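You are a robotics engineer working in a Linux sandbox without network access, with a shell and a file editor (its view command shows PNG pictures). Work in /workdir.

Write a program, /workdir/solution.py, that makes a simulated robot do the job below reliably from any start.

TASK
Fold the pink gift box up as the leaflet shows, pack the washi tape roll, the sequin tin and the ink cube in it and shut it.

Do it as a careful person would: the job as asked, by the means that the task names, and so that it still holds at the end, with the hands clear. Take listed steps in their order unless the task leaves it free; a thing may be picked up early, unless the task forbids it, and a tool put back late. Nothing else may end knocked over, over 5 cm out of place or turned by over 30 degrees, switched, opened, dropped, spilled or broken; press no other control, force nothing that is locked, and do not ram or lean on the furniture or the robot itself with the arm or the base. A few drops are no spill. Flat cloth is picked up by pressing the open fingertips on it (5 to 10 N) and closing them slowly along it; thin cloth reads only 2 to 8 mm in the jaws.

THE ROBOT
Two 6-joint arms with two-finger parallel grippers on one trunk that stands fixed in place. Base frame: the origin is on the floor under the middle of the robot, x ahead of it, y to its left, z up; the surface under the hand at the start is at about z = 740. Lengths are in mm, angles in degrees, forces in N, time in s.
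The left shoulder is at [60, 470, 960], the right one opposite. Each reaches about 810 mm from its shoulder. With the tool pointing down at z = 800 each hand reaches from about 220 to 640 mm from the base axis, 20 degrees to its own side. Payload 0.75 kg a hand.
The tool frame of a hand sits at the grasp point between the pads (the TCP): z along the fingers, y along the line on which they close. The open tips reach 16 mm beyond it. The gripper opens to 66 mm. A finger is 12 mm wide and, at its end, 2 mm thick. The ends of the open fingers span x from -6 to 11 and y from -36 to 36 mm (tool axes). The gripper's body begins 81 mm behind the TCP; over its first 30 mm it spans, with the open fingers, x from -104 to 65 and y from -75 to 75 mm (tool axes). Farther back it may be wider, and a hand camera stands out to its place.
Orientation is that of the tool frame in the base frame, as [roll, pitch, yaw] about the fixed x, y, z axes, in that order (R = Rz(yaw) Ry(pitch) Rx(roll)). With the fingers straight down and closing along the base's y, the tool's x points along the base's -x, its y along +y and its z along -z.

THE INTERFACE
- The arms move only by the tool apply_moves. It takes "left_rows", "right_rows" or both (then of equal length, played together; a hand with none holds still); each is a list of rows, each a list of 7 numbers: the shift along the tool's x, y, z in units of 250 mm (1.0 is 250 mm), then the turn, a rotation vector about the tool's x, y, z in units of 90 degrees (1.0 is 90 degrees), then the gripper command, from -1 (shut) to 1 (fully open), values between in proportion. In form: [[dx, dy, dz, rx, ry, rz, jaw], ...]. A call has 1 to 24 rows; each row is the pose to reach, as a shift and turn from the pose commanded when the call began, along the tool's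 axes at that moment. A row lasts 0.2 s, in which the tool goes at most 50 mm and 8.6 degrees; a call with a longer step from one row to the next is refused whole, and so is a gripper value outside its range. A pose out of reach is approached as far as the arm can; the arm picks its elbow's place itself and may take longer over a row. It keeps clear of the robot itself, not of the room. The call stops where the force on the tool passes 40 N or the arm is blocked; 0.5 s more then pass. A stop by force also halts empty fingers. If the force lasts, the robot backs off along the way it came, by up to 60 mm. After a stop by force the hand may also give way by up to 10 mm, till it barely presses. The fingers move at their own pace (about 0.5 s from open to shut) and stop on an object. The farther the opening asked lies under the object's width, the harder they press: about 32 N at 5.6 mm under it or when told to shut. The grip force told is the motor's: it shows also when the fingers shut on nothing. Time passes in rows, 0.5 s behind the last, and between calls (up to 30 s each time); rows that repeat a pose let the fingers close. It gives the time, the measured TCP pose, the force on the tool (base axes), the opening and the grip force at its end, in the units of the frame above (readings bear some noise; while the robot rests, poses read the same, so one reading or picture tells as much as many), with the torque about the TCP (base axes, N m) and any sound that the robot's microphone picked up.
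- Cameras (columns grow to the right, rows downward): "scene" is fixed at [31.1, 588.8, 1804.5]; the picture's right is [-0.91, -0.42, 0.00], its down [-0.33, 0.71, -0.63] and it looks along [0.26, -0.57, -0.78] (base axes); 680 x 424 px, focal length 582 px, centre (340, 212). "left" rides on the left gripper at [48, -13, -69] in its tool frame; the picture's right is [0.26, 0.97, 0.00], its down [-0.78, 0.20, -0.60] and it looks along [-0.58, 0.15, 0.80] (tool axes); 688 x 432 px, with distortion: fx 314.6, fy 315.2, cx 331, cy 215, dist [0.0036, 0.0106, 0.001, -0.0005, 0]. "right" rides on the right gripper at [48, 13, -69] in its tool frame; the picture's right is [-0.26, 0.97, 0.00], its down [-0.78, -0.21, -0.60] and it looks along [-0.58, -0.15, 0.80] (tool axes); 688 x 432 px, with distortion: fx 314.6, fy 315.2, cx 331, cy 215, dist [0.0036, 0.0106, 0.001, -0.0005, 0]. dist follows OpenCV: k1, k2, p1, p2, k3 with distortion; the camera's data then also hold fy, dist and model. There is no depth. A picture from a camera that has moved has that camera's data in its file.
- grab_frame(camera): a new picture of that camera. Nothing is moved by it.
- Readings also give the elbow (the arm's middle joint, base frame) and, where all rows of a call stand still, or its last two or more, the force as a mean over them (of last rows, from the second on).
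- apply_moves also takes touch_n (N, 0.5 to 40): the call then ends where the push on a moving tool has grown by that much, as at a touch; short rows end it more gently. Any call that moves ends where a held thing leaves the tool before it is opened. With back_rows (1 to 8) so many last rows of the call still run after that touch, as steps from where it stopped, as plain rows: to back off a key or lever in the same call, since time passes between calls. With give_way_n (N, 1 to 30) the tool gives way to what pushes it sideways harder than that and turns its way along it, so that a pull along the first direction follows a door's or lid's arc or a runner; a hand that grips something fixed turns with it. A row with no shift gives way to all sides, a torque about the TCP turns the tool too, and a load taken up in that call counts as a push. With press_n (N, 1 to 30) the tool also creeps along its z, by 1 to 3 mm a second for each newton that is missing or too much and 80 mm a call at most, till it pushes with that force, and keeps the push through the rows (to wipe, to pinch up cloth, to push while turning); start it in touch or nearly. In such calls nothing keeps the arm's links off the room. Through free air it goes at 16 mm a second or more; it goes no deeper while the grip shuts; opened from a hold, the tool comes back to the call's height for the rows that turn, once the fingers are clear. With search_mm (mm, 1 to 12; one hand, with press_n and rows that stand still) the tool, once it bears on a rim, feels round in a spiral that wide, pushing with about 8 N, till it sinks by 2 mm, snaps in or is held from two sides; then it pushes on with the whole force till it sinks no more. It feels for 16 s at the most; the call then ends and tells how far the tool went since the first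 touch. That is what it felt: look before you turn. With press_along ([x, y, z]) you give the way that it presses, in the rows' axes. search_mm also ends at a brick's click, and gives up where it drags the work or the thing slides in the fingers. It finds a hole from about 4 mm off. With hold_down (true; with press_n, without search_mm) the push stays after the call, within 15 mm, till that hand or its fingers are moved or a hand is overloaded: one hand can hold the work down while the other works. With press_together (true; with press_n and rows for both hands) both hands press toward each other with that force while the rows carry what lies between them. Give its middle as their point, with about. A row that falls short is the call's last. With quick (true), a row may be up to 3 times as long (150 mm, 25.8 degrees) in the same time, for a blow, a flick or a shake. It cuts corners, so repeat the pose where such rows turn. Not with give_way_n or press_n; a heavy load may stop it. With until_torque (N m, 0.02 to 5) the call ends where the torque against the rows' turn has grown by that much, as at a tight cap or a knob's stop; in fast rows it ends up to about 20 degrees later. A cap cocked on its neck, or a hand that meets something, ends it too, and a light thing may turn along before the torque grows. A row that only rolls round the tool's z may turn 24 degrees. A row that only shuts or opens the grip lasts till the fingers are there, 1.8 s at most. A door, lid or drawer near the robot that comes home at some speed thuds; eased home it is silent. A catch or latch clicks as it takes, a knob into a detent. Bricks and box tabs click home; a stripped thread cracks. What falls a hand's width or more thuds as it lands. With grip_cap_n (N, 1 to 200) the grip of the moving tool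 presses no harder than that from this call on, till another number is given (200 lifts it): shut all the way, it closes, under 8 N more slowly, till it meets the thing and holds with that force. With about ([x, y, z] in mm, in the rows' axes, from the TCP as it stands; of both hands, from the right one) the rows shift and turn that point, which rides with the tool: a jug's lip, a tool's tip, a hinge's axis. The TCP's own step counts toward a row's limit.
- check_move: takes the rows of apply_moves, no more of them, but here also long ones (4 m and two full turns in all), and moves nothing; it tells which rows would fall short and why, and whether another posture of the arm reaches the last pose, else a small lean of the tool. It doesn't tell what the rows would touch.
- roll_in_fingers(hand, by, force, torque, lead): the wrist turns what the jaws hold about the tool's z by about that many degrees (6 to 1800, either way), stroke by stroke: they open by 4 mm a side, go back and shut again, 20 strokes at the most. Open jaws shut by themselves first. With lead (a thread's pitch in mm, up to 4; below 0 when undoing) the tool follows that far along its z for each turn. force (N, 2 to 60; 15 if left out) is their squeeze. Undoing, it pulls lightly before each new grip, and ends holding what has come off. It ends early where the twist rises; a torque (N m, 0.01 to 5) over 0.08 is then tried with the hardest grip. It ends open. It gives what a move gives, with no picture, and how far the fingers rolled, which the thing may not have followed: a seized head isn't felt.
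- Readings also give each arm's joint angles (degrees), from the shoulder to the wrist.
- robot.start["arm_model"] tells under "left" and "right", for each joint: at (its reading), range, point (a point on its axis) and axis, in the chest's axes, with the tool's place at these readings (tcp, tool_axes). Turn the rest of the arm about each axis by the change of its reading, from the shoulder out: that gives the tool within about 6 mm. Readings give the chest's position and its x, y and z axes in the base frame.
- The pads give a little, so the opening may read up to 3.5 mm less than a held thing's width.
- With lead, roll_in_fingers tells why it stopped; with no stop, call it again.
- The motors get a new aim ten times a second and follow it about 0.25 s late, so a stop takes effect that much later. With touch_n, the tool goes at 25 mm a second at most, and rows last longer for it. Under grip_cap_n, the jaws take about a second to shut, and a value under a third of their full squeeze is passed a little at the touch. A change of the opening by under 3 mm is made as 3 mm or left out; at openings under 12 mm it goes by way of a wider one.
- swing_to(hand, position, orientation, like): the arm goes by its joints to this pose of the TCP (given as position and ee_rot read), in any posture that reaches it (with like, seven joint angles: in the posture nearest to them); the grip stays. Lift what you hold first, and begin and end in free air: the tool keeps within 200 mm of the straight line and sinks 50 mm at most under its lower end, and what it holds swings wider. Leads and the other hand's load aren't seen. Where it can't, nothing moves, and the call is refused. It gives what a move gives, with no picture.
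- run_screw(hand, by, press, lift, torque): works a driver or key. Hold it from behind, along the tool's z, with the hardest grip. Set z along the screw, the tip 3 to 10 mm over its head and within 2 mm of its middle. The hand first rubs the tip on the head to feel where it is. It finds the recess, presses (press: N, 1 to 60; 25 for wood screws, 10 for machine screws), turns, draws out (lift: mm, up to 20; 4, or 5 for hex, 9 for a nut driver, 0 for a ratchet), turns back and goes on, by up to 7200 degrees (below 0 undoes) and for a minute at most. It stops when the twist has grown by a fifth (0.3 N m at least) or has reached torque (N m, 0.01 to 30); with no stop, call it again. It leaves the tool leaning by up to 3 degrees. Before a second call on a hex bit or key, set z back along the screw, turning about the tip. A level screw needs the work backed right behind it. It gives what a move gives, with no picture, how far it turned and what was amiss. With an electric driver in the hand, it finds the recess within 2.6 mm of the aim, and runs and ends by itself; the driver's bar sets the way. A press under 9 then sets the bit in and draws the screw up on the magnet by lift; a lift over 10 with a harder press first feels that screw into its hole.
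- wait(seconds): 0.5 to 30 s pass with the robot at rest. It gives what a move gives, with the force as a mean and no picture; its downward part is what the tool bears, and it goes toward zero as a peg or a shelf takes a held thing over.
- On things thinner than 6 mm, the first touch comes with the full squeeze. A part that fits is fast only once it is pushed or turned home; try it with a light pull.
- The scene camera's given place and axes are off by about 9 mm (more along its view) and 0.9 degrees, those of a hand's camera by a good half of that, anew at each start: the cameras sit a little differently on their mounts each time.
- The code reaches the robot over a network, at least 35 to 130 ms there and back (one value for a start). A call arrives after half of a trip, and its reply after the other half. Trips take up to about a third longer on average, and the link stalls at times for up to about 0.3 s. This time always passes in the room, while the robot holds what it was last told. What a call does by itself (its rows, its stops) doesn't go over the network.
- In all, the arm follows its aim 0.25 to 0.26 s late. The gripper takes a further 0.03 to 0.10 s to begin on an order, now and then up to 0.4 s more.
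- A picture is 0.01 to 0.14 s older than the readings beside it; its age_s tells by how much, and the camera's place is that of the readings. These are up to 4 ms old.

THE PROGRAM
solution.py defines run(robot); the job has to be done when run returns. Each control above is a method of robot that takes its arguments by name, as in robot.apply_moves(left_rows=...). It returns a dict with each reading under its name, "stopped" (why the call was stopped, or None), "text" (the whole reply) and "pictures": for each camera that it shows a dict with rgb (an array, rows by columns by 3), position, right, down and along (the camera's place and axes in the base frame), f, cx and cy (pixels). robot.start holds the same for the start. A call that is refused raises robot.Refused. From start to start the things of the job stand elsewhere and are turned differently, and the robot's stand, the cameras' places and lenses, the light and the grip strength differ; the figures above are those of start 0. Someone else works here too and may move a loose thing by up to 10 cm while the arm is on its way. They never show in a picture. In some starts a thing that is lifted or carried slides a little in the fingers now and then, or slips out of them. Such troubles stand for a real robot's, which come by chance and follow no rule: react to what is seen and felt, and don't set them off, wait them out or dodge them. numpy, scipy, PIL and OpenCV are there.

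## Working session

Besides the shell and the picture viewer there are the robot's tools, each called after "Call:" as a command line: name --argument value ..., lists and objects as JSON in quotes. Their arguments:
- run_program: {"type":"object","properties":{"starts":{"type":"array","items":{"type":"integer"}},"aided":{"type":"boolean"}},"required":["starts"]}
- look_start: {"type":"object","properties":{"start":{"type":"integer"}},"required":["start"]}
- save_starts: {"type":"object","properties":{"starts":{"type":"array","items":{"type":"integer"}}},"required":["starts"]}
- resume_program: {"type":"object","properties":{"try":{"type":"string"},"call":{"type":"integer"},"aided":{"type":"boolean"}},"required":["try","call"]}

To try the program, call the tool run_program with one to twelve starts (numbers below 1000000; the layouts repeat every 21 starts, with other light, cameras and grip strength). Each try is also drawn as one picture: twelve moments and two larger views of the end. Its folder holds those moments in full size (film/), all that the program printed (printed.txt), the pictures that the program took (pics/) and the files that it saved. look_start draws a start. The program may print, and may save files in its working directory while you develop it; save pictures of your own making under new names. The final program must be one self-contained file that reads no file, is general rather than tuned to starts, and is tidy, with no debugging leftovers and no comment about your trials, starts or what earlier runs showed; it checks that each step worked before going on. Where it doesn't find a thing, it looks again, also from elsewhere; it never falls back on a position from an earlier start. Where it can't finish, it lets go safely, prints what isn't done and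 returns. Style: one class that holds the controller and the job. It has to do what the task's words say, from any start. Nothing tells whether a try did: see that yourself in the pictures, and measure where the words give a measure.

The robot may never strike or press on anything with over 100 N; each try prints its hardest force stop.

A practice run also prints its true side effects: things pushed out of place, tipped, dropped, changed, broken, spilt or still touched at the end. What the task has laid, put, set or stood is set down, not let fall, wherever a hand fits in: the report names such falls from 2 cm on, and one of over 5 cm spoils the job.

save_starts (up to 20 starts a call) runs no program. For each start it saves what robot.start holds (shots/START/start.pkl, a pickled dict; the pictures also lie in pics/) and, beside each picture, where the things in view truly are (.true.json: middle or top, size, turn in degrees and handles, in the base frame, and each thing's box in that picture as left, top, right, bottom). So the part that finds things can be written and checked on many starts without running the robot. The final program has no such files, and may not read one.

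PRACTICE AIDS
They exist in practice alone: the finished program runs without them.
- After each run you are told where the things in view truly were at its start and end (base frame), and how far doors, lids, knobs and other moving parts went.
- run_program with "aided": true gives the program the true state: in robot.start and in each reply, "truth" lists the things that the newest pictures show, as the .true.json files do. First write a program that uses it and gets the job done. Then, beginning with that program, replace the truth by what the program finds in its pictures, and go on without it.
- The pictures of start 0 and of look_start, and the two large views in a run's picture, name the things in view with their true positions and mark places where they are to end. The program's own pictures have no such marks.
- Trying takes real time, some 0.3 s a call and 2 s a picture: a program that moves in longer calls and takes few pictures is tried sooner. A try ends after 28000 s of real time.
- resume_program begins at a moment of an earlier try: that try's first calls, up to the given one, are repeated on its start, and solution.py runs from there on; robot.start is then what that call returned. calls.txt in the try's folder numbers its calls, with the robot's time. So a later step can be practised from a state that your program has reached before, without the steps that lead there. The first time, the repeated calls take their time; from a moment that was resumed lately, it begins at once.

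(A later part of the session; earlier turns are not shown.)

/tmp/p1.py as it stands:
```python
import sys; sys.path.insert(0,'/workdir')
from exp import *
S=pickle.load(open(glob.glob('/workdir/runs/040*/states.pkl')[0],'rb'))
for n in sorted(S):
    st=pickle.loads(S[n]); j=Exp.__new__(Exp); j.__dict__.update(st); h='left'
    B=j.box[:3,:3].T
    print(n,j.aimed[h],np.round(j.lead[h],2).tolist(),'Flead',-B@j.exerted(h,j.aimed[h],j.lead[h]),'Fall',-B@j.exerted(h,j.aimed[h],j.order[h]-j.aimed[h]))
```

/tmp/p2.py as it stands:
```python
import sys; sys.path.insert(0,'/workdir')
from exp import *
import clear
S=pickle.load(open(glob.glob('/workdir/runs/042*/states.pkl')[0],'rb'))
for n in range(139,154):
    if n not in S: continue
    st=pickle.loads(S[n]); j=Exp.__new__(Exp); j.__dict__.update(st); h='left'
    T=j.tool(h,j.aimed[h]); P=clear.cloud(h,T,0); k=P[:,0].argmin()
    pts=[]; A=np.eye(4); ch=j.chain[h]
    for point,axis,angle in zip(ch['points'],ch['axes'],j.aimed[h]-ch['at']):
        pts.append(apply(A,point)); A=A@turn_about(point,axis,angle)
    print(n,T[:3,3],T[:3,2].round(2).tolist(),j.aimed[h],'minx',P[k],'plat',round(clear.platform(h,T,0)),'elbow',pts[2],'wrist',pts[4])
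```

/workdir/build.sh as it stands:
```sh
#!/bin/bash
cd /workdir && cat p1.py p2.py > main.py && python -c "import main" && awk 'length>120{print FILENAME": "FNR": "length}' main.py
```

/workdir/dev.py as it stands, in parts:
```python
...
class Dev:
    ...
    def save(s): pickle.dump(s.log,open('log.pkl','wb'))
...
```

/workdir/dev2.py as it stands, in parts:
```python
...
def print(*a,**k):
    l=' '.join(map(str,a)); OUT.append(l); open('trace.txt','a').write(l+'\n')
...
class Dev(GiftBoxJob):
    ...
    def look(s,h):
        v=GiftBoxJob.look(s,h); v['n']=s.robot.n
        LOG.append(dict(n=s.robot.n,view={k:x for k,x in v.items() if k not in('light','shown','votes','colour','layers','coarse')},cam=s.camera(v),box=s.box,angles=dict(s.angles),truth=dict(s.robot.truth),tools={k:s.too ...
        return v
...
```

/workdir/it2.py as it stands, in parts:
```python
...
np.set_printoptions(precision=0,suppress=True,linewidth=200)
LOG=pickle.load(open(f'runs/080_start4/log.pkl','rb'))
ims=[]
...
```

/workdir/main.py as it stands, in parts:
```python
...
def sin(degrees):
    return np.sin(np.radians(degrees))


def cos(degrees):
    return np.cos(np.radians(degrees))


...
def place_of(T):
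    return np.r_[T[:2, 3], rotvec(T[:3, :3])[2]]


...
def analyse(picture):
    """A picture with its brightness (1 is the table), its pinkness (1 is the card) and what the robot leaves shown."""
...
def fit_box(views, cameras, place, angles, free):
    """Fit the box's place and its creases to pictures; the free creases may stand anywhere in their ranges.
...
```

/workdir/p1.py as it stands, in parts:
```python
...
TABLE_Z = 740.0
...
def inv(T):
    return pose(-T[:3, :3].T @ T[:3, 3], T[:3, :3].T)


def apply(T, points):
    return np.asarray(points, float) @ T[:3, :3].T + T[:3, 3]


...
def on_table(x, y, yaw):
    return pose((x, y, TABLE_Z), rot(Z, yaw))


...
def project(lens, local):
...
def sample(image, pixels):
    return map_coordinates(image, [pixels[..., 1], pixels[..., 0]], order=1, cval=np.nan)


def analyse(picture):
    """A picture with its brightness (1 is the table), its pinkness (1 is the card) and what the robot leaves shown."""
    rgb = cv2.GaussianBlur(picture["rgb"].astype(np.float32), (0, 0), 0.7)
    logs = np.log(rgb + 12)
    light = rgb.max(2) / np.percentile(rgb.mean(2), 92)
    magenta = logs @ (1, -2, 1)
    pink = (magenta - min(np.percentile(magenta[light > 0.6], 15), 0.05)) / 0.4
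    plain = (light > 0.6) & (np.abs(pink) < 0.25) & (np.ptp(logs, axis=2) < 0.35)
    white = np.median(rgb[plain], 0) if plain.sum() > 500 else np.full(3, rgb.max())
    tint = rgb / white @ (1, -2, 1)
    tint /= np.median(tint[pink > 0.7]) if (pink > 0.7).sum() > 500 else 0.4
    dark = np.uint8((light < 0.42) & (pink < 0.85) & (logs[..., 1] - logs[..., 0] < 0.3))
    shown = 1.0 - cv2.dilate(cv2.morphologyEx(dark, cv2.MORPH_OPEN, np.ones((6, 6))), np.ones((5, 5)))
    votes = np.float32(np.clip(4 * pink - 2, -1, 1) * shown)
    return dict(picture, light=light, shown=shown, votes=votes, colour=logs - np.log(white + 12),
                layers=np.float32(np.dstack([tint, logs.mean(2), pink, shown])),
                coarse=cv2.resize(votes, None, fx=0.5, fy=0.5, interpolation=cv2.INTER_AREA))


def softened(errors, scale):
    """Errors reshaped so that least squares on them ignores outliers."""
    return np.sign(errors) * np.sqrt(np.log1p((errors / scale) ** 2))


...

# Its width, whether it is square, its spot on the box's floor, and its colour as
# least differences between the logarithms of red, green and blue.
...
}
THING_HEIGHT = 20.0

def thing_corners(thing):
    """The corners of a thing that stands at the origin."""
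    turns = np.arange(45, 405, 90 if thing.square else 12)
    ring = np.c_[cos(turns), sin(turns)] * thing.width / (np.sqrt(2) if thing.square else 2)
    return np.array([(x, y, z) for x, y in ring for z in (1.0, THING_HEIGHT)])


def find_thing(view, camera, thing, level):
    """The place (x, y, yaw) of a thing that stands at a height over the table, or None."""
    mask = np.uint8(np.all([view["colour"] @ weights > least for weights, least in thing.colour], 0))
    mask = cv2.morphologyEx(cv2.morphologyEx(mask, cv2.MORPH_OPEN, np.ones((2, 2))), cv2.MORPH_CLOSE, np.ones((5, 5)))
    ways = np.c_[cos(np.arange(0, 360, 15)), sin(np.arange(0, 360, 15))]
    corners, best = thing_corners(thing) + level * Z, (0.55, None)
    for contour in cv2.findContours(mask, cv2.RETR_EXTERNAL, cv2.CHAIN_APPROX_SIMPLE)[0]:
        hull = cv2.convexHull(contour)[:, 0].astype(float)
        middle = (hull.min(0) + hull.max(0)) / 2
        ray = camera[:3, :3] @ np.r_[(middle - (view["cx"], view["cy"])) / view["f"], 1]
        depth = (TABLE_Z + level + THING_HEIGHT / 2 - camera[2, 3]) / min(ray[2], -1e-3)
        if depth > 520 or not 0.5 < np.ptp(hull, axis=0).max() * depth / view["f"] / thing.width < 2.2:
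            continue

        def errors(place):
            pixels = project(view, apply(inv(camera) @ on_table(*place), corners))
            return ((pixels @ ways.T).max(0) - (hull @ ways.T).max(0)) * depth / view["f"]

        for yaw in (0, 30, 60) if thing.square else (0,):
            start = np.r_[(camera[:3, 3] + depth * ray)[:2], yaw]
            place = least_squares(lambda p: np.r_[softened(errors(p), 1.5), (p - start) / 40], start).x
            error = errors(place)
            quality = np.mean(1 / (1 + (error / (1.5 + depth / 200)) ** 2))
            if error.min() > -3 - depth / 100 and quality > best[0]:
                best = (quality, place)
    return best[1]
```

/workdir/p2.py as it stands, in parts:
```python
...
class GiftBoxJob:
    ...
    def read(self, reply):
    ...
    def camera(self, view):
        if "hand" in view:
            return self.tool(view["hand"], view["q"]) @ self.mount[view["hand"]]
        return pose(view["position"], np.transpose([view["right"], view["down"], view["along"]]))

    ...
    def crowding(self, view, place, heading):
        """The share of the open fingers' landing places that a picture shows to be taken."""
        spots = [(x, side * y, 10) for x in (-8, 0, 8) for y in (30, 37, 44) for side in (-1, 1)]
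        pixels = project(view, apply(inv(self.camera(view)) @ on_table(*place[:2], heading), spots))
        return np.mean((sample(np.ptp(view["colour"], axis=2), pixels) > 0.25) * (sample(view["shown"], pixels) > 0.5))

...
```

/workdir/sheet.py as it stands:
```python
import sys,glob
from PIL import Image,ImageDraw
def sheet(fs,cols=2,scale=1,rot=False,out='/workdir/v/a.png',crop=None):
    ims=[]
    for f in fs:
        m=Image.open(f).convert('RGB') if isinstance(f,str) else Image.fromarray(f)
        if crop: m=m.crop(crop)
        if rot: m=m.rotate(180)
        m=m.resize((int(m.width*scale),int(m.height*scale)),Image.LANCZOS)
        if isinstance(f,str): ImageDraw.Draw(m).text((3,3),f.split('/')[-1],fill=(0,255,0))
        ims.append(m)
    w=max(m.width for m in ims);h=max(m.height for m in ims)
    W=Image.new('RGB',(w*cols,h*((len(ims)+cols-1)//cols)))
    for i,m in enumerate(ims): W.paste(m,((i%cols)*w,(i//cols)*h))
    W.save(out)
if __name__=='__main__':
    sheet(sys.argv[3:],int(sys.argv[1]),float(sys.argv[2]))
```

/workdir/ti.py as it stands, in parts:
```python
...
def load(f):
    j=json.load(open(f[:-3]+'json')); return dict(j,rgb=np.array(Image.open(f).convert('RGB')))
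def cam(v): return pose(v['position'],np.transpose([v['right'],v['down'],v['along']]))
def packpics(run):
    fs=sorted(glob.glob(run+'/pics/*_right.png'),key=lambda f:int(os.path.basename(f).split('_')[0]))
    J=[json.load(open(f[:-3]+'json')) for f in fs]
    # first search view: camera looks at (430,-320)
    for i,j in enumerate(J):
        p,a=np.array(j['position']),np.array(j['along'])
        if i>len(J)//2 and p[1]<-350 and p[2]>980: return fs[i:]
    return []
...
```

```bash
cd /workdir && python - <<'E'
import re
s=open('p1.py').read()
old=s[s.index("    plain = (light > 0.6)"):s.index("    tint = rgb / white")]
print(old)
E
cat > ti2.py <<'E'
from ti import *
from sheet import sheet
fs=[]
for run,idx in (('082_start37',(0,1,2)),('082_start40',(4,5,6,7,8,9)),('082_start47',(0,8,9,10,11,12)),('082_start55',(0,8,15,16,17,19,20,23,25))):
    P=packpics('runs/'+run); fs+=[P[i] for i in idx]
sheet(fs,4,0.46)
E
python ti2.py
```

```text
    plain = (light > 0.6) & (np.abs(pink) < 0.25) & (np.ptp(logs, axis=2) < 0.35)
    white = np.median(rgb[plain], 0) if plain.sum() > 500 else np.full(3, rgb.max())
```

View /workdir/v/a.png

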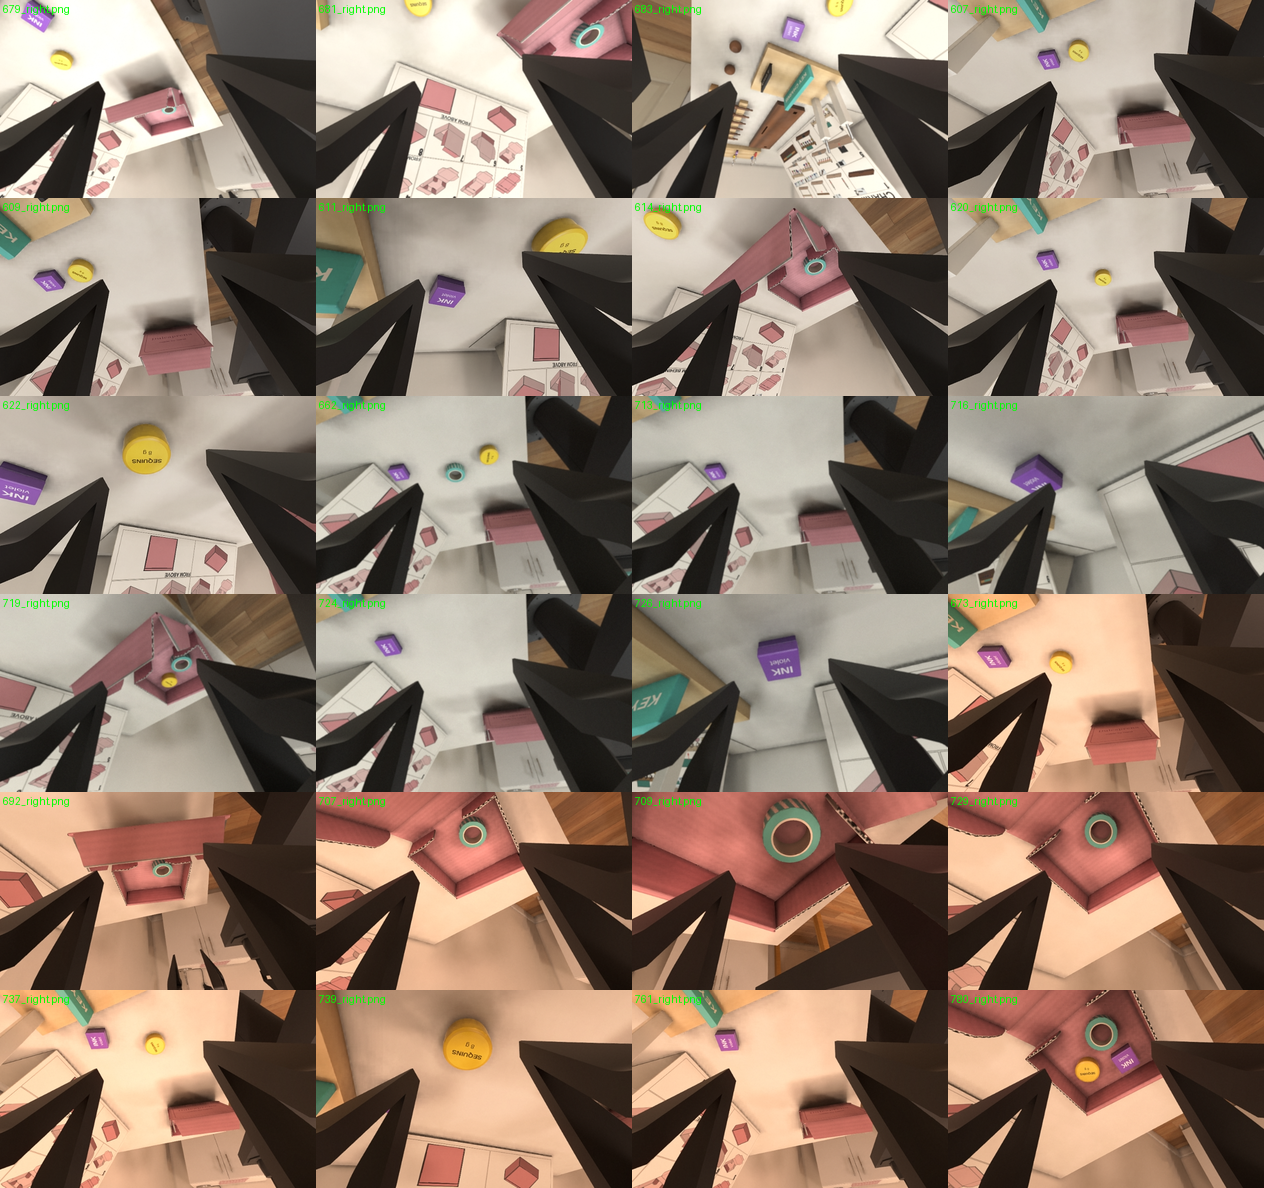

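```bash
cd /workdir && cat > ti3.py <<'E'
from ti import *
import matplotlib; matplotlib.use('Agg'); import matplotlib.pyplot as plt
def chroma(v):
    rgb=cv2.GaussianBlur(v['rgb'].astype(np.float32),(0,0),0.7); logs=np.log(rgb+12)
    light=rgb.max(2)/np.percentile(rgb.mean(2),92); mg=logs@(1,-2,1)
    pink=(mg-min(np.percentile(mg[light>0.6],15),0.05))/0.4
    plain=(light>0.6)&(np.abs(pink)<0.25)&(np.ptp(logs,axis=2)<0.7)
    white=np.median(rgb[plain],0) if plain.sum()>500 else np.full(3,rgb.max())
    c=logs-np.log(white+12); return c@(1,0,-1),c@(-.5,1,-.5),light,white
fig,ax=plt.subplots(3,4,figsize=(16,11))
for a,run in zip(ax.flat,['080_start4','081_start22','081_start23','081_start32','081_start33','081_start35','082_start37','082_start55','082_start47','082_start41','082_start20','082_start40']):
    W=[]
    for f in packpics('runs/'+run)[:26]:
        v=load(f); u,w,l,wh=chroma(v); m=(l>0.25); m[::2]=0; m[:,::2]=0; W.append(np.log(wh[0]/wh[2]))
        k=np.random.rand(m.sum())<np.clip(np.hypot(u[m],w[m])*.15,0,.15)
        a.scatter(u[m][k],w[m][k],c=v['rgb'][m][k]/255,s=1)
    a.set_title(run+' %.2f..%.2f'%(min(W),max(W))); a.set_xlim(-1.5,2.2); a.set_ylim(-1.4,1.1); a.grid(); a.set_facecolor('#ddd')
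plt.tight_layout(); plt.savefig('v/a.png',dpi=75)
E
python ti3.py
```

```text
Traceback (most recent call last):
  File "/workdir/ti3.py", line 2, in <module>
    import matplotlib; matplotlib.use('Agg'); import matplotlib.pyplot as plt
    ^^^^^^^^^^^^^^^^^
ModuleNotFoundError: No module named 'matplotlib'
```

View /workdir/v/a.png

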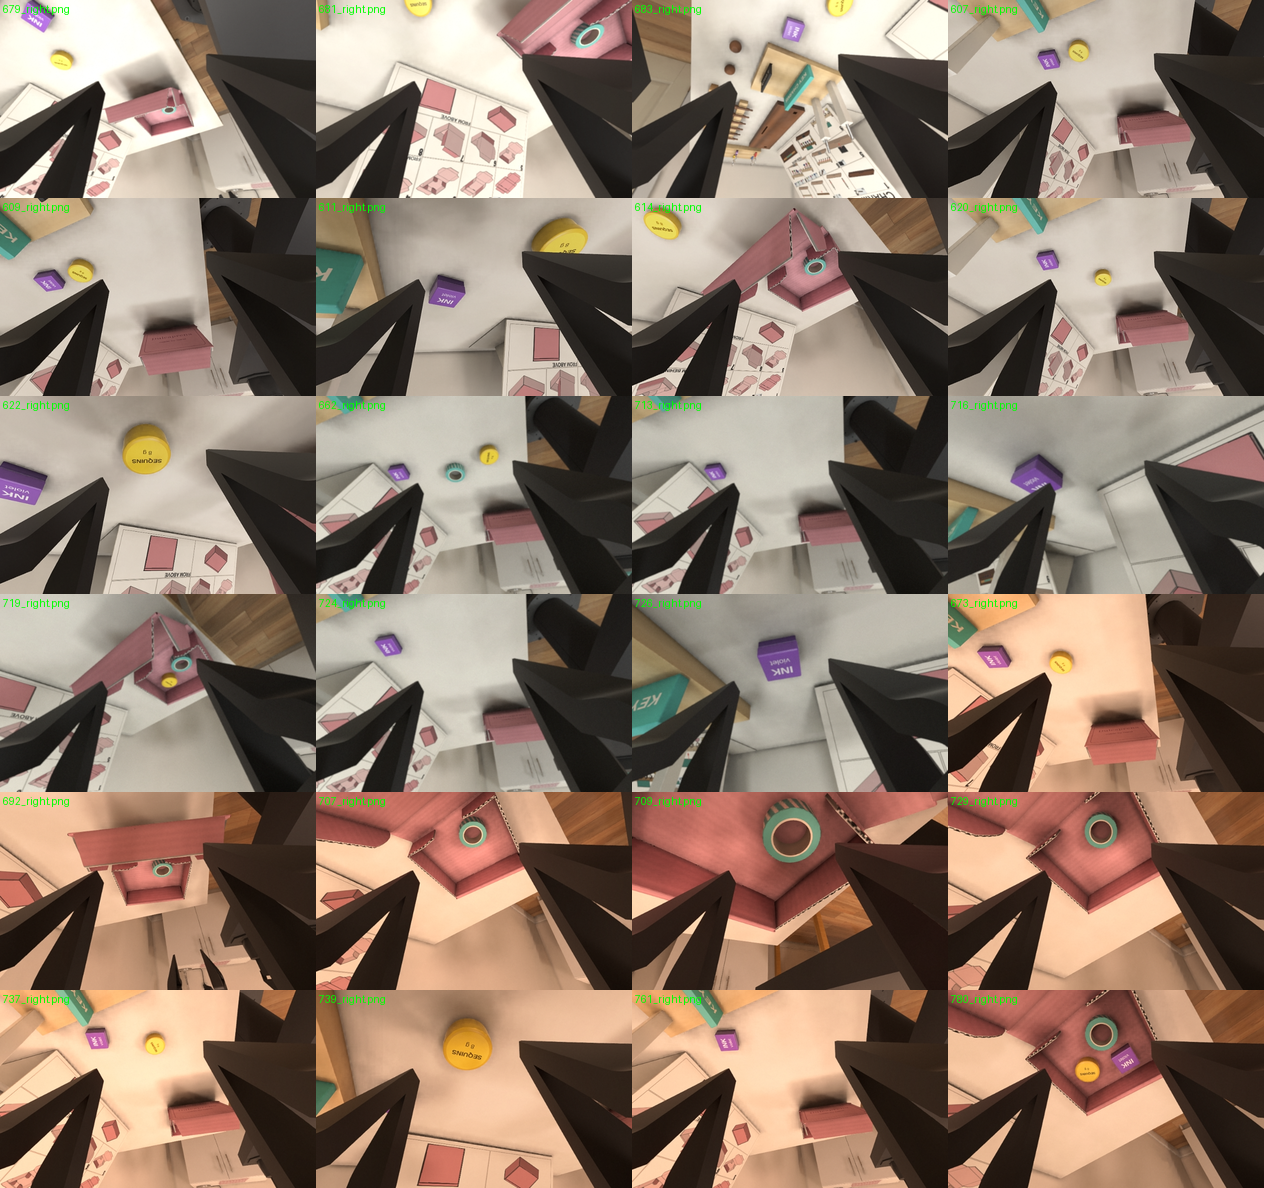

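```bash
cd /workdir && python - <<'E'
s=open('ti3.py').read()
s=s[:s.index('fig,ax')].replace("import matplotlib; matplotlib.use('Agg'); import matplotlib.pyplot as plt\n","")
s+='''
ims=[]
for run in ['080_start4','081_start22','081_start23','081_start32','081_start35','082_start37','082_start55','082_start47','082_start40']:
    W=[]; im=np.full((280,400,3),225,np.uint8)
    for a in range(0,360,30): cv2.line(im,(160,130),(int(160+400*cos(a)),int(130-400*sin(a))),(190,190,190))
    for r in (30,60,100): cv2.circle(im,(160,130),r,(190,190,190))
    for f in packpics('runs/'+run)[:26]:
        v=load(f); u,w,l,wh=chroma(v); m=(l>0.25); m[::2]=0; W.append(np.log(wh[0]/wh[2]))
        im[np.clip(130-100*w[m],0,279).astype(int),np.clip(160+100*u[m],0,399).astype(int)]=v['rgb'][m]
    cv2.putText(im,run+' %.2f..%.2f'%(min(W),max(W)),(3,12),0,.4,(0,0,0)); ims.append(im)
Image.fromarray(np.vstack([np.hstack(ims[i:i+3]) for i in (0,3,6)])).save('v/b.png')
'''
open('ti3.py','w').write(s)
E
python ti3.py
```

```text
(no output)
```

View /workdir/v/b.png

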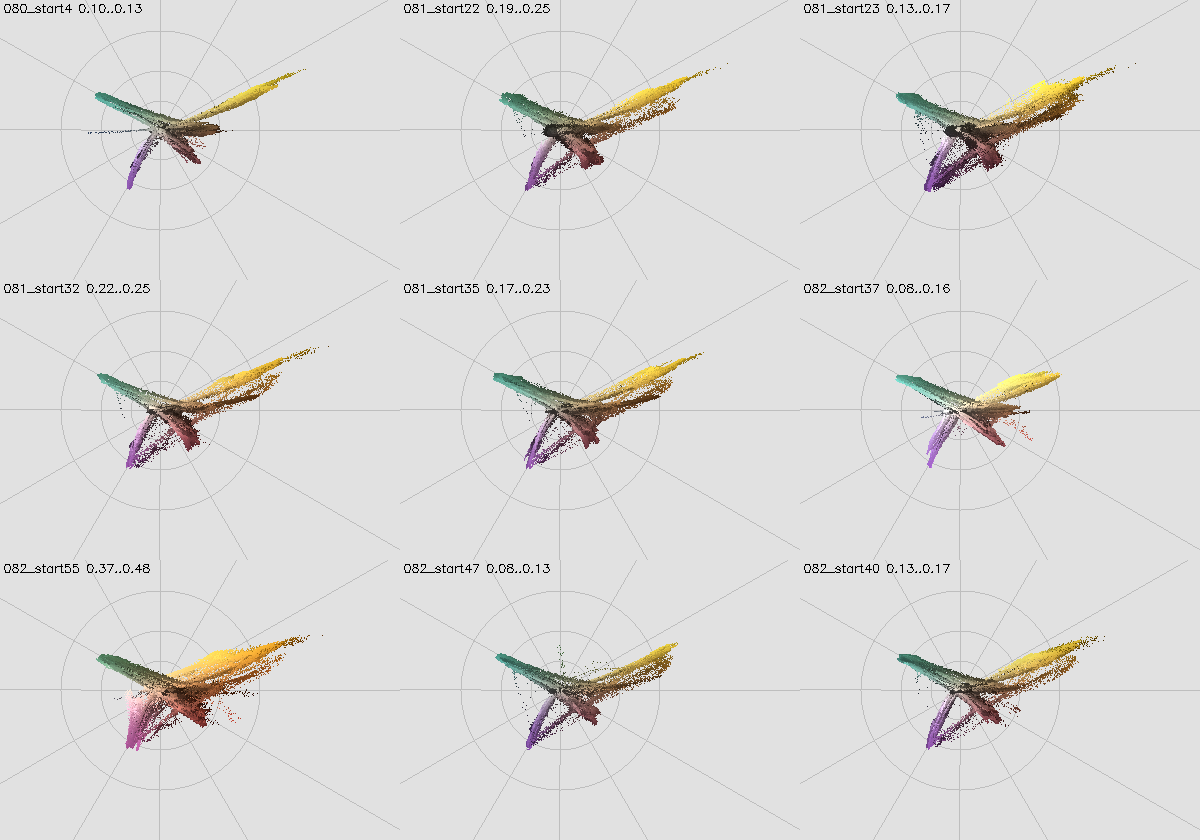

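```bash
cd /workdir && python - <<'E'
s=open('p1.py').read()
s=s.replace("(np.ptp(logs, axis=2) < 0.35)\n","(np.ptp(logs, axis=2) < 0.7)\n")
s=s.replace('''    """A picture with its brightness (1 is the table), its pinkness (1 is the card) and what the robot leaves shown."""''',
'''    """A picture with its brightness (1 is the table), pinkness (1 is the card), hue and what the robot leaves shown."""''')
s=s.replace('''    return dict(picture, light=light, shown=shown, votes=votes, colour=logs - np.log(white + 12),
''','''    warm, green = np.moveaxis(np.log(rgb / white + 0.06) @ [[1, -0.5], [0, 1], [-1, -0.5]], 2, 0)
    return dict(picture, light=light, shown=shown, votes=votes,
                hue=np.degrees(np.arctan2(green, warm)) % 360, saturation=np.hypot(green, warm),
''')
old=s[s.index("# Its width, whether it is square"):s.index("THING_HEIGHT = 20.0")]
s=s.replace(old,'''# Its width, whether it is square, its spot on the box's floor, and its range of hues and usual saturation.
Thing = namedtuple("Thing", "width square spot hues saturation")
THINGS = {
    "washi tape roll": Thing(49, False, (-24, -24), (90, 190), 0.5),
    "sequin tin": Thing(42, False, (34, 14), (11, 55), 1.0),
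    "ink cube": Thing(35, True, (-32, 32), (195, 278), 0.55),
}
''')
old=s[s.index("def find_thing"):]
s=s.replace(old,'''def patches(view, thing):
    """The convex outlines of what has a thing's hue, for several least saturations."""
    hued = (view["hue"] > thing.hues[0]) & (view["hue"] < thing.hues[1])
    for share in (0.5, 0.32, 0.7):
        mask = np.uint8(hued & (view["saturation"] > share * thing.saturation))
        mask = cv2.morphologyEx(mask, cv2.MORPH_OPEN, np.ones((2, 2)))
        mask = cv2.morphologyEx(mask, cv2.MORPH_CLOSE, np.ones((5, 5)))
        for contour in cv2.findContours(mask, cv2.RETR_EXTERNAL, cv2.CHAIN_APPROX_SIMPLE)[0]:
            yield cv2.convexHull(contour)[:, 0] - 0.5


def find_thing(view, camera, thing, level):
    """The place (x, y, yaw) of a thing that stands at a height over the table, or None."""
    ways = np.c_[cos(np.arange(0, 360, 15)), sin(np.arange(0, 360, 15))]
    corners, best = thing_corners(thing) + level * Z, (0.55, None)
    for hull in patches(view, thing):
        middle = (hull.min(0) + hull.max(0)) / 2
        ray = camera[:3, :3] @ np.r_[(middle - (view["cx"], view["cy"])) / view["f"], 1]
        depth = (TABLE_Z + level + THING_HEIGHT / 2 - camera[2, 3]) / min(ray[2], -1e-3)
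        if depth > 520 or not 0.5 < np.ptp(hull, axis=0).max() * depth / view["f"] / thing.width < 2.2:
            continue

        def errors(place):
            pixels = project(view, apply(inv(camera) @ on_table(*place), corners))
            return ((pixels @ ways.T).max(0) - (hull @ ways.T).max(0) - 0.5) * depth / view["f"]

        for yaw in (0, 30, 60) if thing.square else (0,):
            start = np.r_[(camera[:3, 3] + depth * ray)[:2], yaw]
            place = least_squares(lambda p: np.r_[softened(errors(p), 1.5), (p - start) / 40], start).x
            error = errors(place)
            quality = np.mean(1 / (1 + (error / (1.5 + depth / 200)) ** 2))
            if error.min() > -3 - depth / 100 and quality > best[0]:
                best = (quality, place)
    return best[1]
''')
open('p1.py','w').write(s)
s=open('p2.py').read()
s=s.replace('''np.mean((sample(np.ptp(view["colour"], axis=2), pixels) > 0.25) * (sample(view["shown"], pixels) > 0.5))''','''np.mean((sample(view["saturation"], pixels) > 0.25) * (sample(view["shown"], pixels) > 0.5))''')
open('p2.py','w').write(s)
s=open('dev2.py').read()
s=s.replace("'colour','layers'","'hue','saturation','layers'")
open('dev2.py','w').write(s)
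E
./build.sh; time python ti.py 080_start4 080_start16 081 082
```

```text
080_start16  TT.....BB.......BB.......BB........... T........TT.....BB......BBB........... TTT.T....T........TTT...BBB...........
080_start4   .................................... TTTT.T...TTTT.T...TTTT.T...TTTT.T... TTT.TT..TTTT.TT..TTTT.TT..TTTT.TT..T
081_start22  ?TTBB?.BB....BB............ TT...TTBB....BB............ ......T....TTBB............
081_start23  TTB...BB..BB......BB............ TT..TTBB..BB.....BBB............ T...TT..TTBB...B.BBB............
081_start24  TTBB...BB..BB............ TT..TTTBB..BB............ TT..TT...TTBB............
081_start25  TTBB..BB....BB............ TT..TTBB....BB............ TT.TTT.T.TTTBB............
081_start27  TTBB..BB..BB............ T...TTBB..BB............ T...TT..TTBB............
081_start28  TTBB..BB..BB............ T...TTBB..BB............ T...TT..TTBB............
081_start29  TTBB..BB..BB............ TT..TTBB..BB............ T...TT..TTBB............
081_start30  TTBB..BB..BB...................... TT..TTBB..BB...................... TT..TT.TTTBB......................
081_start31  TTBB..BB..BB............ T...TTBB..BB............ T...TT..TTBB............
081_start32  TTBB..BB..BB............ TT..TTBB..BB............ T...TT..TTBB............
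081_start33  TTTBB...BB..B?...........? TT...TTTBB..BB............ TT...TTT..TTBB............
081_start35  TTBB...BB...BB............ T...TTTBB...BB............ TT.T.TT.T.TTBB............
082_start20  TTBB..BB...BB...   TT..TTBB...BB...   T..TTT.TTTTBB...  
082_start21  TTBB..BB..BB..     TT..TTBB..BB..     T...TT..TTBB..    
082_start26  TTBB..BB..BB..     T...TTBB..BB..     T...TT..TTBB..    
082_start34  TTBB..BB..BB..     TT..TTBB..BB..     T...T...TTBB..    
082_start36  TTBB...BB..BB..    TT..TTTBB..BB..    TT.TTT..TTTBB..   
082_start37  ...B.BB......B.BB......B.BB......B.BB......B. TTT....TTTTTT....TTTTTT....T.TTTT....T.TT.T.. T.T....TT.T.T....TT.T.T....TT.T.T....TT.T.T..
082_start38  TTBB..BB..BB..     T...TTBB..BB..     TT..TT..TTBB..    
082_start39  TTBB..BB..BB..     T...TTBB..BB..     T...TT..TTBB..    
082_start40  TTBB?..B..BB?.BB.. TT..TT????BB..BB.. TT..TTT.TT..TTBB..
082_start41  TTBB..BB..BB..     T...TTBB..BB..     T..TTT.TTTBB..    
082_start47  TTBB..BB..B..BB..  T...TTBB..B..BB..  T...T...T?.??BB.. 
082_start55  ...B.B.BB....B.BBBB..BB..BB....B.B.BB....B.B. T.T.T....TT.T.T....TTBB..BB......BBBB......BB TTT.T....TTTT.T....T...TTBB...BB.BBBB...B..BB
real	2m10.321s
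user	2m7.978s
sys	0m2.146s
```

```bash
cd /workdir && cat > ti4.py <<'E'
from ti import *
from sheet import sheet
ims=[]
for run,i in (('081_start22',0),('081_start22',5),('081_start33',13),('081_start33',25),('082_start40',4),('082_start40',12)):
    f=packpics('runs/'+run)[i]; v=analyse(load(f)); C=cam(v); t=THINGS['washi tape roll']
    p=find_thing(v,C,t,1.5); im=v['rgb'].copy(); print(f,p)
    for px in project(v,apply(inv(C)@on_table(*p),thing_corners(t))): cv2.circle(im,tuple(px.astype(int)),1,(255,0,0),-1)
    ims.append(im)
sheet(ims,3,0.55)
E
python ti4.py
```

```text
runs/081_start22/pics/576_right.png [ 500.68 -453.21   13.06]
runs/081_start22/pics/606_right.png [ 500.9  -452.48   12.48]
runs/081_start33/pics/674_right.png [392.77 158.86 -12.25]
runs/081_start33/pics/757_right.png [311.43 128.9   -9.06]
runs/082_start40/pics/607_right.png [ 516.31 -452.56   -5.2 ]
runs/082_start40/pics/643_right.png [ 516.28 -452.76    6.61]
```

View /workdir/v/a.png

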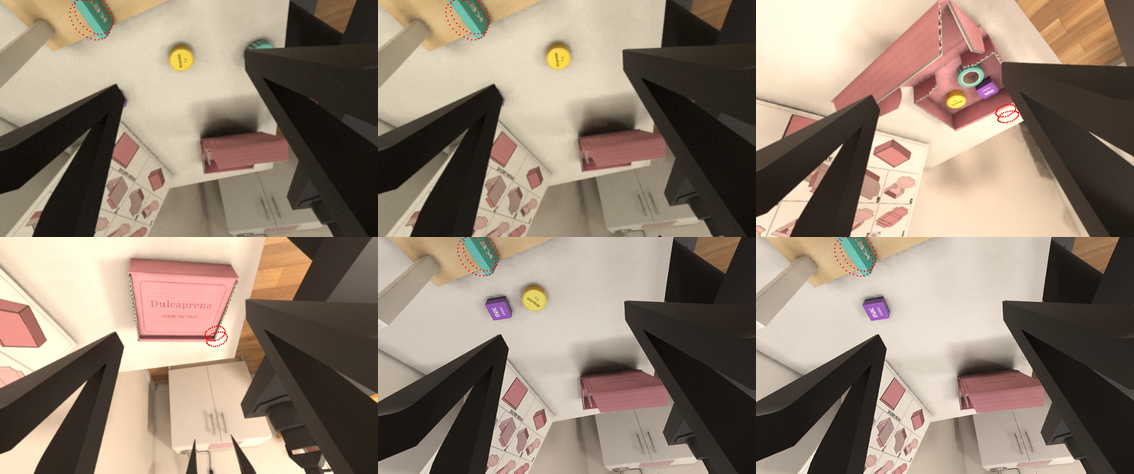

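```bash
cd /workdir && python - <<'E'
s=open('p1.py').read()
s=s.replace("saturation=np.hypot(green, warm),","saturation=np.hypot(green, warm) * (rgb.min(2) < 225),")
old=s[s.index("# Its width, whether it is square"):s.index("THING_HEIGHT = 20.0")]
s=s.replace(old,'''# Its width, its shape, its spot on the box's floor, its range of hues and its usual saturation.
Thing = namedtuple("Thing", "width square hollow spot hues saturation")
THINGS = {
    "washi tape roll": Thing(49, False, True, (-24, -24), (90, 190), 0.5),
    "sequin tin": Thing(42, False, False, (34, 14), (11, 55), 1.0),
    "ink cube": Thing(35, True, False, (-32, 32), (195, 278), 0.55),
}
''')
s=s.replace('''    """The convex outlines of what has a thing's hue, for several least saturations."""''','''    """The whole patches of a thing's hue, for several least saturations: their convex outline and their mask."""''')
s=s.replace('''            yield cv2.convexHull(contour)[:, 0] - 0.5
''','''            if contour.min() > 0 and (contour.max(0) < np.flip(mask.shape) - 1).all():
                yield cv2.convexHull(contour)[:, 0] - 0.5, np.float32(mask)
''')
s=s.replace("    for hull in patches(view, thing):","    core = [(x, y, level + THING_HEIGHT) for x in (-8, 0, 8) for y in (-8, 0, 8)]\n    for hull, mask in patches(view, thing):")
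s=s.replace('''            if error.min() > -3 - depth / 100 and quality > best[0]:
''','''            hollow = sample(mask, project(view, apply(inv(camera) @ on_table(*place), core))).mean() < 0.3
            if error.min() > -3 - depth / 100 and hollow == thing.hollow and quality > best[0]:
''')
open('p1.py','w').write(s)
E
./build.sh; (python ti.py 080_start16 081 > v/o1.txt & python ti.py 082 > v/o2.txt; wait); cat v/o1.txt v/o2.txt
```

```text
080_start16  TT.....BB.......BB.......BB........... T........TT.....BB......BBB........... TT..T....T........TTT...BBB...........
081_start22  .TTBB..BB....B............. TT...TTBB....BB............ ......T....TTBB............
081_start23  TTB...BB..BB......B............. TT..TTBB..BB.....BBB............ T...TT..TTBB...B.BBB............
081_start24  TTBB...BB..BB............ TT..TTTBB..BB............ TT..TT...TTBB............
081_start25  TTBB..BB....BB............ TT..TTBB....BB............ TT.T?T.T..TTBB............
081_start27  TTBB..BB..BB............ T...TTBB..BB............ T...TT..TTBB............
081_start28  TTBB..BB..BB............ T...TTBB..BB............ T...TT..TTBB............
081_start29  TTBB..BB..BB............ TT..TTBB..BB............ T...TT..TTBB............
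081_start30  TTBB..BB..BB...................... TT..TTBB..BB...................... TT..TT..TTBB......................
081_start31  TTBB..BB..BB............ T...TTBB..BB............ T...TT..TTBB............
081_start32  TTBB..BB..BB............ TT..TTBB..BB............ T...TT..TTBB............
081_start33  TTTBB...BB..B............. TT...TTTBB..BB............ TT...TTT..TTBB............
081_start35  TTBB...BB...BB............ T...TTTBB...BB............ .T.T.TT.T.TTBB............
082_start20  TTBB..BB...BB...   TT..TTBB...BB...   T..T.T...TTBB...  
082_start21  TTBB..BB..BB..     TT..TTBB..BB..     T...TT..TTBB..    
082_start26  TTB...BB..BB..     T...TTBB..BB..     T...T...TTBB..    
082_start34  TTBB..BB..BB..     TT..TTBB..BB..     T...T...TTBB..    
082_start36  TTBB...BB..BB..    TT..TTTBB..BB..    TT.TT...TTTBB..   
082_start37  ...B.BB......B.BB......B.BB......B.BB......B. T......T..T......T..T......T..T......T..T.... T.T....TT.T.T....TT.T.T....TT.T.T....TT.T.T..
082_start38  TTBB..BB..B...     T...TTBB..BB..     TT..TT..TTBB..    
082_start39  TTBB..BB..BB..     T...TTBB..BB..     T...TT..TTBB..    
082_start40  TTBB...B..BB..B... TT..TT????BB..BB.. TT..TTT.T...TTBB..
082_start41  TTBB..BB..BB..     T...TTBB..BB..     T...TT..TTBB..    
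082_start47  TTBB..BB..B..B...  T...TTBB..B..BB..  T...T...T?.??BB.. 
082_start55  ...B.B.BB....B.BBBB..BB..BB....B.B.BB....B.B. T.T......TT.T......TTBB..BB......BBBB......BB TT..T....TTT..T....T...TTBB...BB.BBBB...B..BB
```

```bash
cd /workdir && sed -n '1090,1097p;1143,1146p' main_081.py && python - <<'E'
import pickle,numpy as np
np.set_printoptions(precision=1,suppress=True,linewidth=200)
for s,a,b in ((27,29,38),(31,104,112)):
    C=pickle.load(open(f'runs/081_start{s}/calls.pkl','rb'))
    for c in C[a:b]:
        r=c[4]
        if 'left_position' in r: print(s,c[0],c[1][:5],c[6][-2],'L',r['left_position'],r['left_contact_force'],'R',r['right_position'],r['right_contact_force'],np.round(r[('right' if s==27 else 'left')+'_joint angles']).astype(int).tolist())
E
```

```text
        for _ in range(24):
            farthest = max(travels().values())
            if farthest < 4:
                break
            following = blend(self.box, goal, min(12 / farthest, 1))
            wanted, self.aimed = ways(following), dict(self.q)
            self.move(speed=40, **{hand: [pressed(hand, following @ holds[hand], unit(way) * min(
                pull[hand], 1.2 * np.linalg.norm(way) + 2))] for hand, way in wanted.items()})
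        C = shifted(C, (self.tool("left") - at(0))[:3, 3] * (1, 1, 0))
        for angles in np.array_split(np.linspace(1.5, tilt, int(tilt / 1.8)), int(tilt / 16)):
            self.move(speed=80, left=[pressed(a, 15, np.interp(a, (0, 30, 55), (0, 1, -2))) for a in angles])
            if self.opening("left") < width - 10:
27 30 apply ('swing', 882) L [428.5, 49.0, 827.8] [-4.3, 4.3, 1.4] R [392.1, -201.4, 828.1] [1.0, 0.3, 2.5] [34, 19, 0, 115, 22, 31, 30]
27 31 apply ('bring', 1086) L [424.1, 26.7, 763.4] [-4.4, 4.9, 2.7] R [401.5, -177.1, 766.3] [-3.4, -1.6, 3.2] [36, 30, 0, 111, 27, 23, 26]
27 32 apply ('bring', 1087) L [423.7, 28.4, 756.8] [-7.4, 8.4, 22.7] R [398.4, -178.6, 756.2] [-9.8, -10.2, 22.3] [36, 32, 0, 111, 27, 23, 25]
27 33 apply ('bring', 1096) L [417.1, 42.3, 757.1] [6.7, -8.9, 14.9] R [407.4, -168.9, 756.2] [-7.1, -5.1, 14.5] [36, 33, 0, 108, 28, 24, 22]
27 34 apply ('bring', 1096) L [410.6, 53.3, 757.1] [4.9, -6.2, 15.0] R [416.2, -159.3, 755.8] [-8.4, -7.0, 17.2] [36, 35, 0, 104, 26, 28, 20]
27 35 apply ('bring', 1096) L [407.9, 57.5, 759.9] [-4.8, 3.8, 1.6] R [420.5, -152.0, 756.8] [4.6, 3.5, 0.7] [36, 36, 0, 101, 26, 30, 19]
27 36 apply ('back_off', 911) L [408.4, 57.3, 760.2] [-3.1, 4.2, 1.6] R [419.2, -177.1, 840.2] [0.1, 0.6, -4.8] [34, 24, 0, 104, 20, 40, 24]
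27 37 apply ('back_off', 911) L [406.3, 79.2, 842.6] [0.3, -0.8, -2.9] R [419.7, -177.0, 841.0] [0.5, 0.4, -4.3] [34, 24, 0, 104, 20, 40, 24]
27 38 apply ('swing', 882) L [407.0, 78.4, 843.9] [1.4, -0.6, -3.6] R [352.9, -76.4, 922.8] [1.0, 0.6, -4.9] [53, 17, 0, 96, 2, 47, -16]
31 106 apply ('pinch_up', 1141) L [512.2, 105.1, 756.2] [8.6, -8.2, 26.4] R [431.6, -92.2, 925.9] [-2.2, -2.7, -0.5] [34, 56, 0, 60, 18, 57, -60]
31 107 apply ('pinch_up', 1142) L [511.1, 105.3, 756.5] [9.3, -6.4, 24.6] R [431.9, -92.1, 925.8] [-3.1, -2.4, -0.5] [34, 56, 0, 61, 18, 57, -60]
31 108 apply ('pinch_up', 1145) L [504.4, 107.3, 761.5] [12.1, -10.1, 22.4] R [432.0, -92.1, 925.6] [-3.1, -3.0, 0.4] [38, 47, 0, 77, 8, 37, -54]
31 109 apply ('pinch_up', 1145) L [501.3, 108.6, 767.0] [5.3, -5.0, 27.2] R [432.1, -92.1, 925.5] [-1.3, -0.5, -0.1] [44, 44, 0, 87, -32, 25, -17]
31 110 apply ('pinch_up', 1145) L [506.3, 111.0, 767.7] [0.8, 0.0, -0.1] R [431.9, -92.4, 925.4] [-1.4, -1.0, -1.4] [44, 44, 0, 87, -37, 25, -12]
31 111 apply ('back_off', 911) L [506.0, 111.0, 767.5] [-2.9, 2.0, 1.1] R [438.3, -111.2, 1014.1] [-2.4, -1.8, -2.8] [44, 44, 0, 87, -37, 26, -12]
31 112 apply ('back_off', 911) L [472.1, 120.6, 843.1] [0.8, -0.4, -3.1] R [438.4, -111.3, 1014.8] [-0.1, 0.1, -2.2] [46, 31, 0, 95, -31, 31, -17]
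```

```bash
cd /workdir && python - <<'E'
import pickle,numpy as np,glob,collections
np.set_printoptions(precision=0,suppress=True,linewidth=200)
# largest end-of-call force readings per program line
D=collections.defaultdict(list)
for f in sorted(glob.glob('runs/081_*/calls.pkl')):
    for c in pickle.load(open(f,'rb')):
        r=c[4]
        if c[1]=='apply_moves':
            st=[x for x in c[6] if x[0] not in('move','<lambda>','settle','approach','swing','take','work','withdraw','shut_on')]
            for h in('left','right'): D[(st[-1] if st else None,h)].append(np.linalg.norm(r[h+'_contact_force']))
for k,v in sorted(D.items(),key=lambda kv:-max(kv[1]))[:32]: print(k,len(v),np.percentile(v,[50,90,100]))
E
```

```text
(('bring', 1087), 'left') 51 [25. 30. 36.]
(('press_side', 1207), 'left') 88 [21. 32. 35.]
(('pinch_up', 1145), 'left') 159 [25. 29. 35.]
(('bring', 1087), 'right') 51 [23. 27. 32.]
(('pinch_up', 1142), 'left') 79 [22. 28. 30.]
(('seat_tabs', 1356), 'left') 14 [25. 29. 30.]
(('pinch_up', 1141), 'left') 79 [22. 28. 29.]
(('bring', 1096), 'left') 213 [19. 23. 29.]
(('seat_tabs', 1356), 'right') 14 [25. 27. 27.]
(('shut_lid', 1603), 'right') 76 [ 6.  8. 27.]
(('slide_to', 1393), 'left') 60 [14. 24. 27.]
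(('seat_tabs', 1349), 'right') 13 [24. 26. 26.]
(('seat_tabs', 1358), 'right') 12 [22. 24. 25.]
(('seat_tabs', 1363), 'right') 12 [22. 24. 25.]
(('shut_lid', 1600), 'left') 26 [21. 23. 24.]
(('fold_ear', 1249), 'right') 163 [15. 20. 24.]
(('look_at', 936), 'left') 1170 [ 6. 16. 24.]
(('fold_ear', 1249), 'left') 163 [15. 22. 24.]
(('shut_lid', 1603), 'left') 76 [21. 23. 24.]
(('bring', 1096), 'right') 213 [17. 21. 24.]
(('shut_lid', 1596), 'left') 13 [21. 23. 23.]
(('press_side', 1201), 'right') 79 [19. 21. 23.]
(('pin', 1067), 'right') 103 [17. 20. 23.]
(('turn_leaf', 1441), 'left') 72 [16. 20. 23.]
(('fold_ear', 1252), 'left') 144 [12. 22. 23.]
(('seat_tabs', 1357), 'right') 12 [22. 22. 23.]
(('press_side', 1215), 'right') 30 [18. 20. 23.]
(('fold_ear', 1253), 'left') 114 [16. 21. 23.]
(('turn_leaf', 1444), 'left') 36 [16. 20. 23.]
(('turn_leaf', 1438), 'left') 140 [16. 21. 22.]
(('pinch_up', 1152), 'left') 77 [ 9. 19. 22.]
(('fold_ear', 1257), 'left') 48 [12. 21. 22.]
```

```bash
cd /workdir && cat > dist.py <<'E'
import pickle,glob,sys,numpy as np
for f in sorted(glob.glob(f'runs/{sys.argv[1]}_*/log.pkl')):
    last={}; out=[]
    for l in pickle.load(open(f,'rb')):
        for n in ('washi tape roll','sequin tin','ink cube','pink gift box'):
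            t=l['truth'].get(n)
            if t:
                c=np.array(t['centre'])
                if n in last and np.linalg.norm(c-last[n])>(45 if n[0]=='p' else 3) and (n[0]=='p' or (c[2]<752)): out.append(f"{n[:4]}#{l['n']} {last[n][:2]}->{c[:2]}")
                last[n]=c
    print(f.split('/')[1],out)
E
python dist.py 081; python dist.py 080
```

```text
081_start22 ['pink#423 [413.  59.]->[407.  -4.]']
081_start23 ['pink#39 [444.   2.]->[415.  46.]', 'pink#522 [409.  58.]->[402.  -4.]']
081_start24 ['pink#424 [409.  63.]->[400.   0.]']
081_start25 ['pink#442 [415.  52.]->[405.  -6.]']
081_start27 ['pink#445 [419.  61.]->[415.  -2.]']
081_start28 ['pink#447 [415.  62.]->[408.   0.]']
081_start29 ['pink#448 [415.  58.]->[411.   0.]']
081_start30 ['pink#535 [420.  56.]->[409.  -6.]']
081_start31 ['pink#491 [409.  60.]->[402.  -1.]']
081_start32 ['pink#40 [479.  24.]->[428.  42.]', 'pink#461 [416.  56.]->[404.  -9.]']
081_start33 ['pink#436 [410.  54.]->[403.  -4.]']
081_start35 ['pink#466 [410.  60.]->[406.  -2.]']
080_start1 []
080_start12 ['pink#232 [477.  17.]->[437.  49.]']
080_start13 []
080_start15 []
080_start16 ['pink#676 [415.  62.]->[414.   5.]']
080_start17 []
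080_start18 ['pink#46 [474.  12.]->[428.  46.]', 'pink#199 [372.  55.]->[420.  49.]']
080_start19 []
080_start2 ['pink#39 [444.   2.]->[415.  44.]']
080_start4 ['pink#466 [417.  54.]->[413.   2.]']
080_start7 []
080_start8 []
```

```bash
cd /workdir && cat > tm.py <<'E'
"""recovery of fit_box from a wrong prior"""
import pickle,sys,time,glob
from main import *
np.set_printoptions(precision=0,suppress=True,linewidth=200)
rng=np.random.default_rng(int(sys.argv[2]))
L=pickle.load(open(f'runs/081_start{sys.argv[1]}/log.pkl','rb')); by={l['n']:l for l in L}
fits=[(i,l) for i,l in enumerate(L[:-1]) if 'fit' in l and len(l['fit'][0])==2]
ok=bad=no=0
for i,l in fits[::2]:
    vs=[by[n] for n in l['fit'][0]]; views=[analyse(v['view']) for v in vs]; cams=[v['cam'] for v in vs]
    nxt=L[i+1]; true,ang=place_of(l['box']),nxt['angles']
    true,ang,_=fit_box(views,cams,true,ang,{})
    a=rng.uniform(0,360); d=np.r_[rng.uniform(60,100)*np.array([cos(a),sin(a)]),rng.uniform(-30,30)]
    t=time.process_time(); p,an,share=fit_box(views,cams,true+d,ang,{})
    good=np.abs(p-true).max()<4
    if good: ok+=1
    elif share>0.6: bad+=1
    else: no+=1
    if not good: print(l['n'],d,'err',p-true,'share %.2f'%share,'%.1fs'%(time.process_time()-t))
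print(ok,'ok',no,'rejected',bad,'wrongly accepted')
E
(python tm.py 22 1 > v/o1.txt & python tm.py 35 2 > v/o2.txt; wait); cat v/o1.txt v/o2.txt
```

```text
405 [ 14. -83.  25.] err [ -5. -10.  -7.] share 0.24 0.8s
18 ok 1 rejected 0 wrongly accepted
294 [-40.  88.  -2.] err [-35. 104.  15.] share 0.17 0.7s
19 ok 1 rejected 0 wrongly accepted
```

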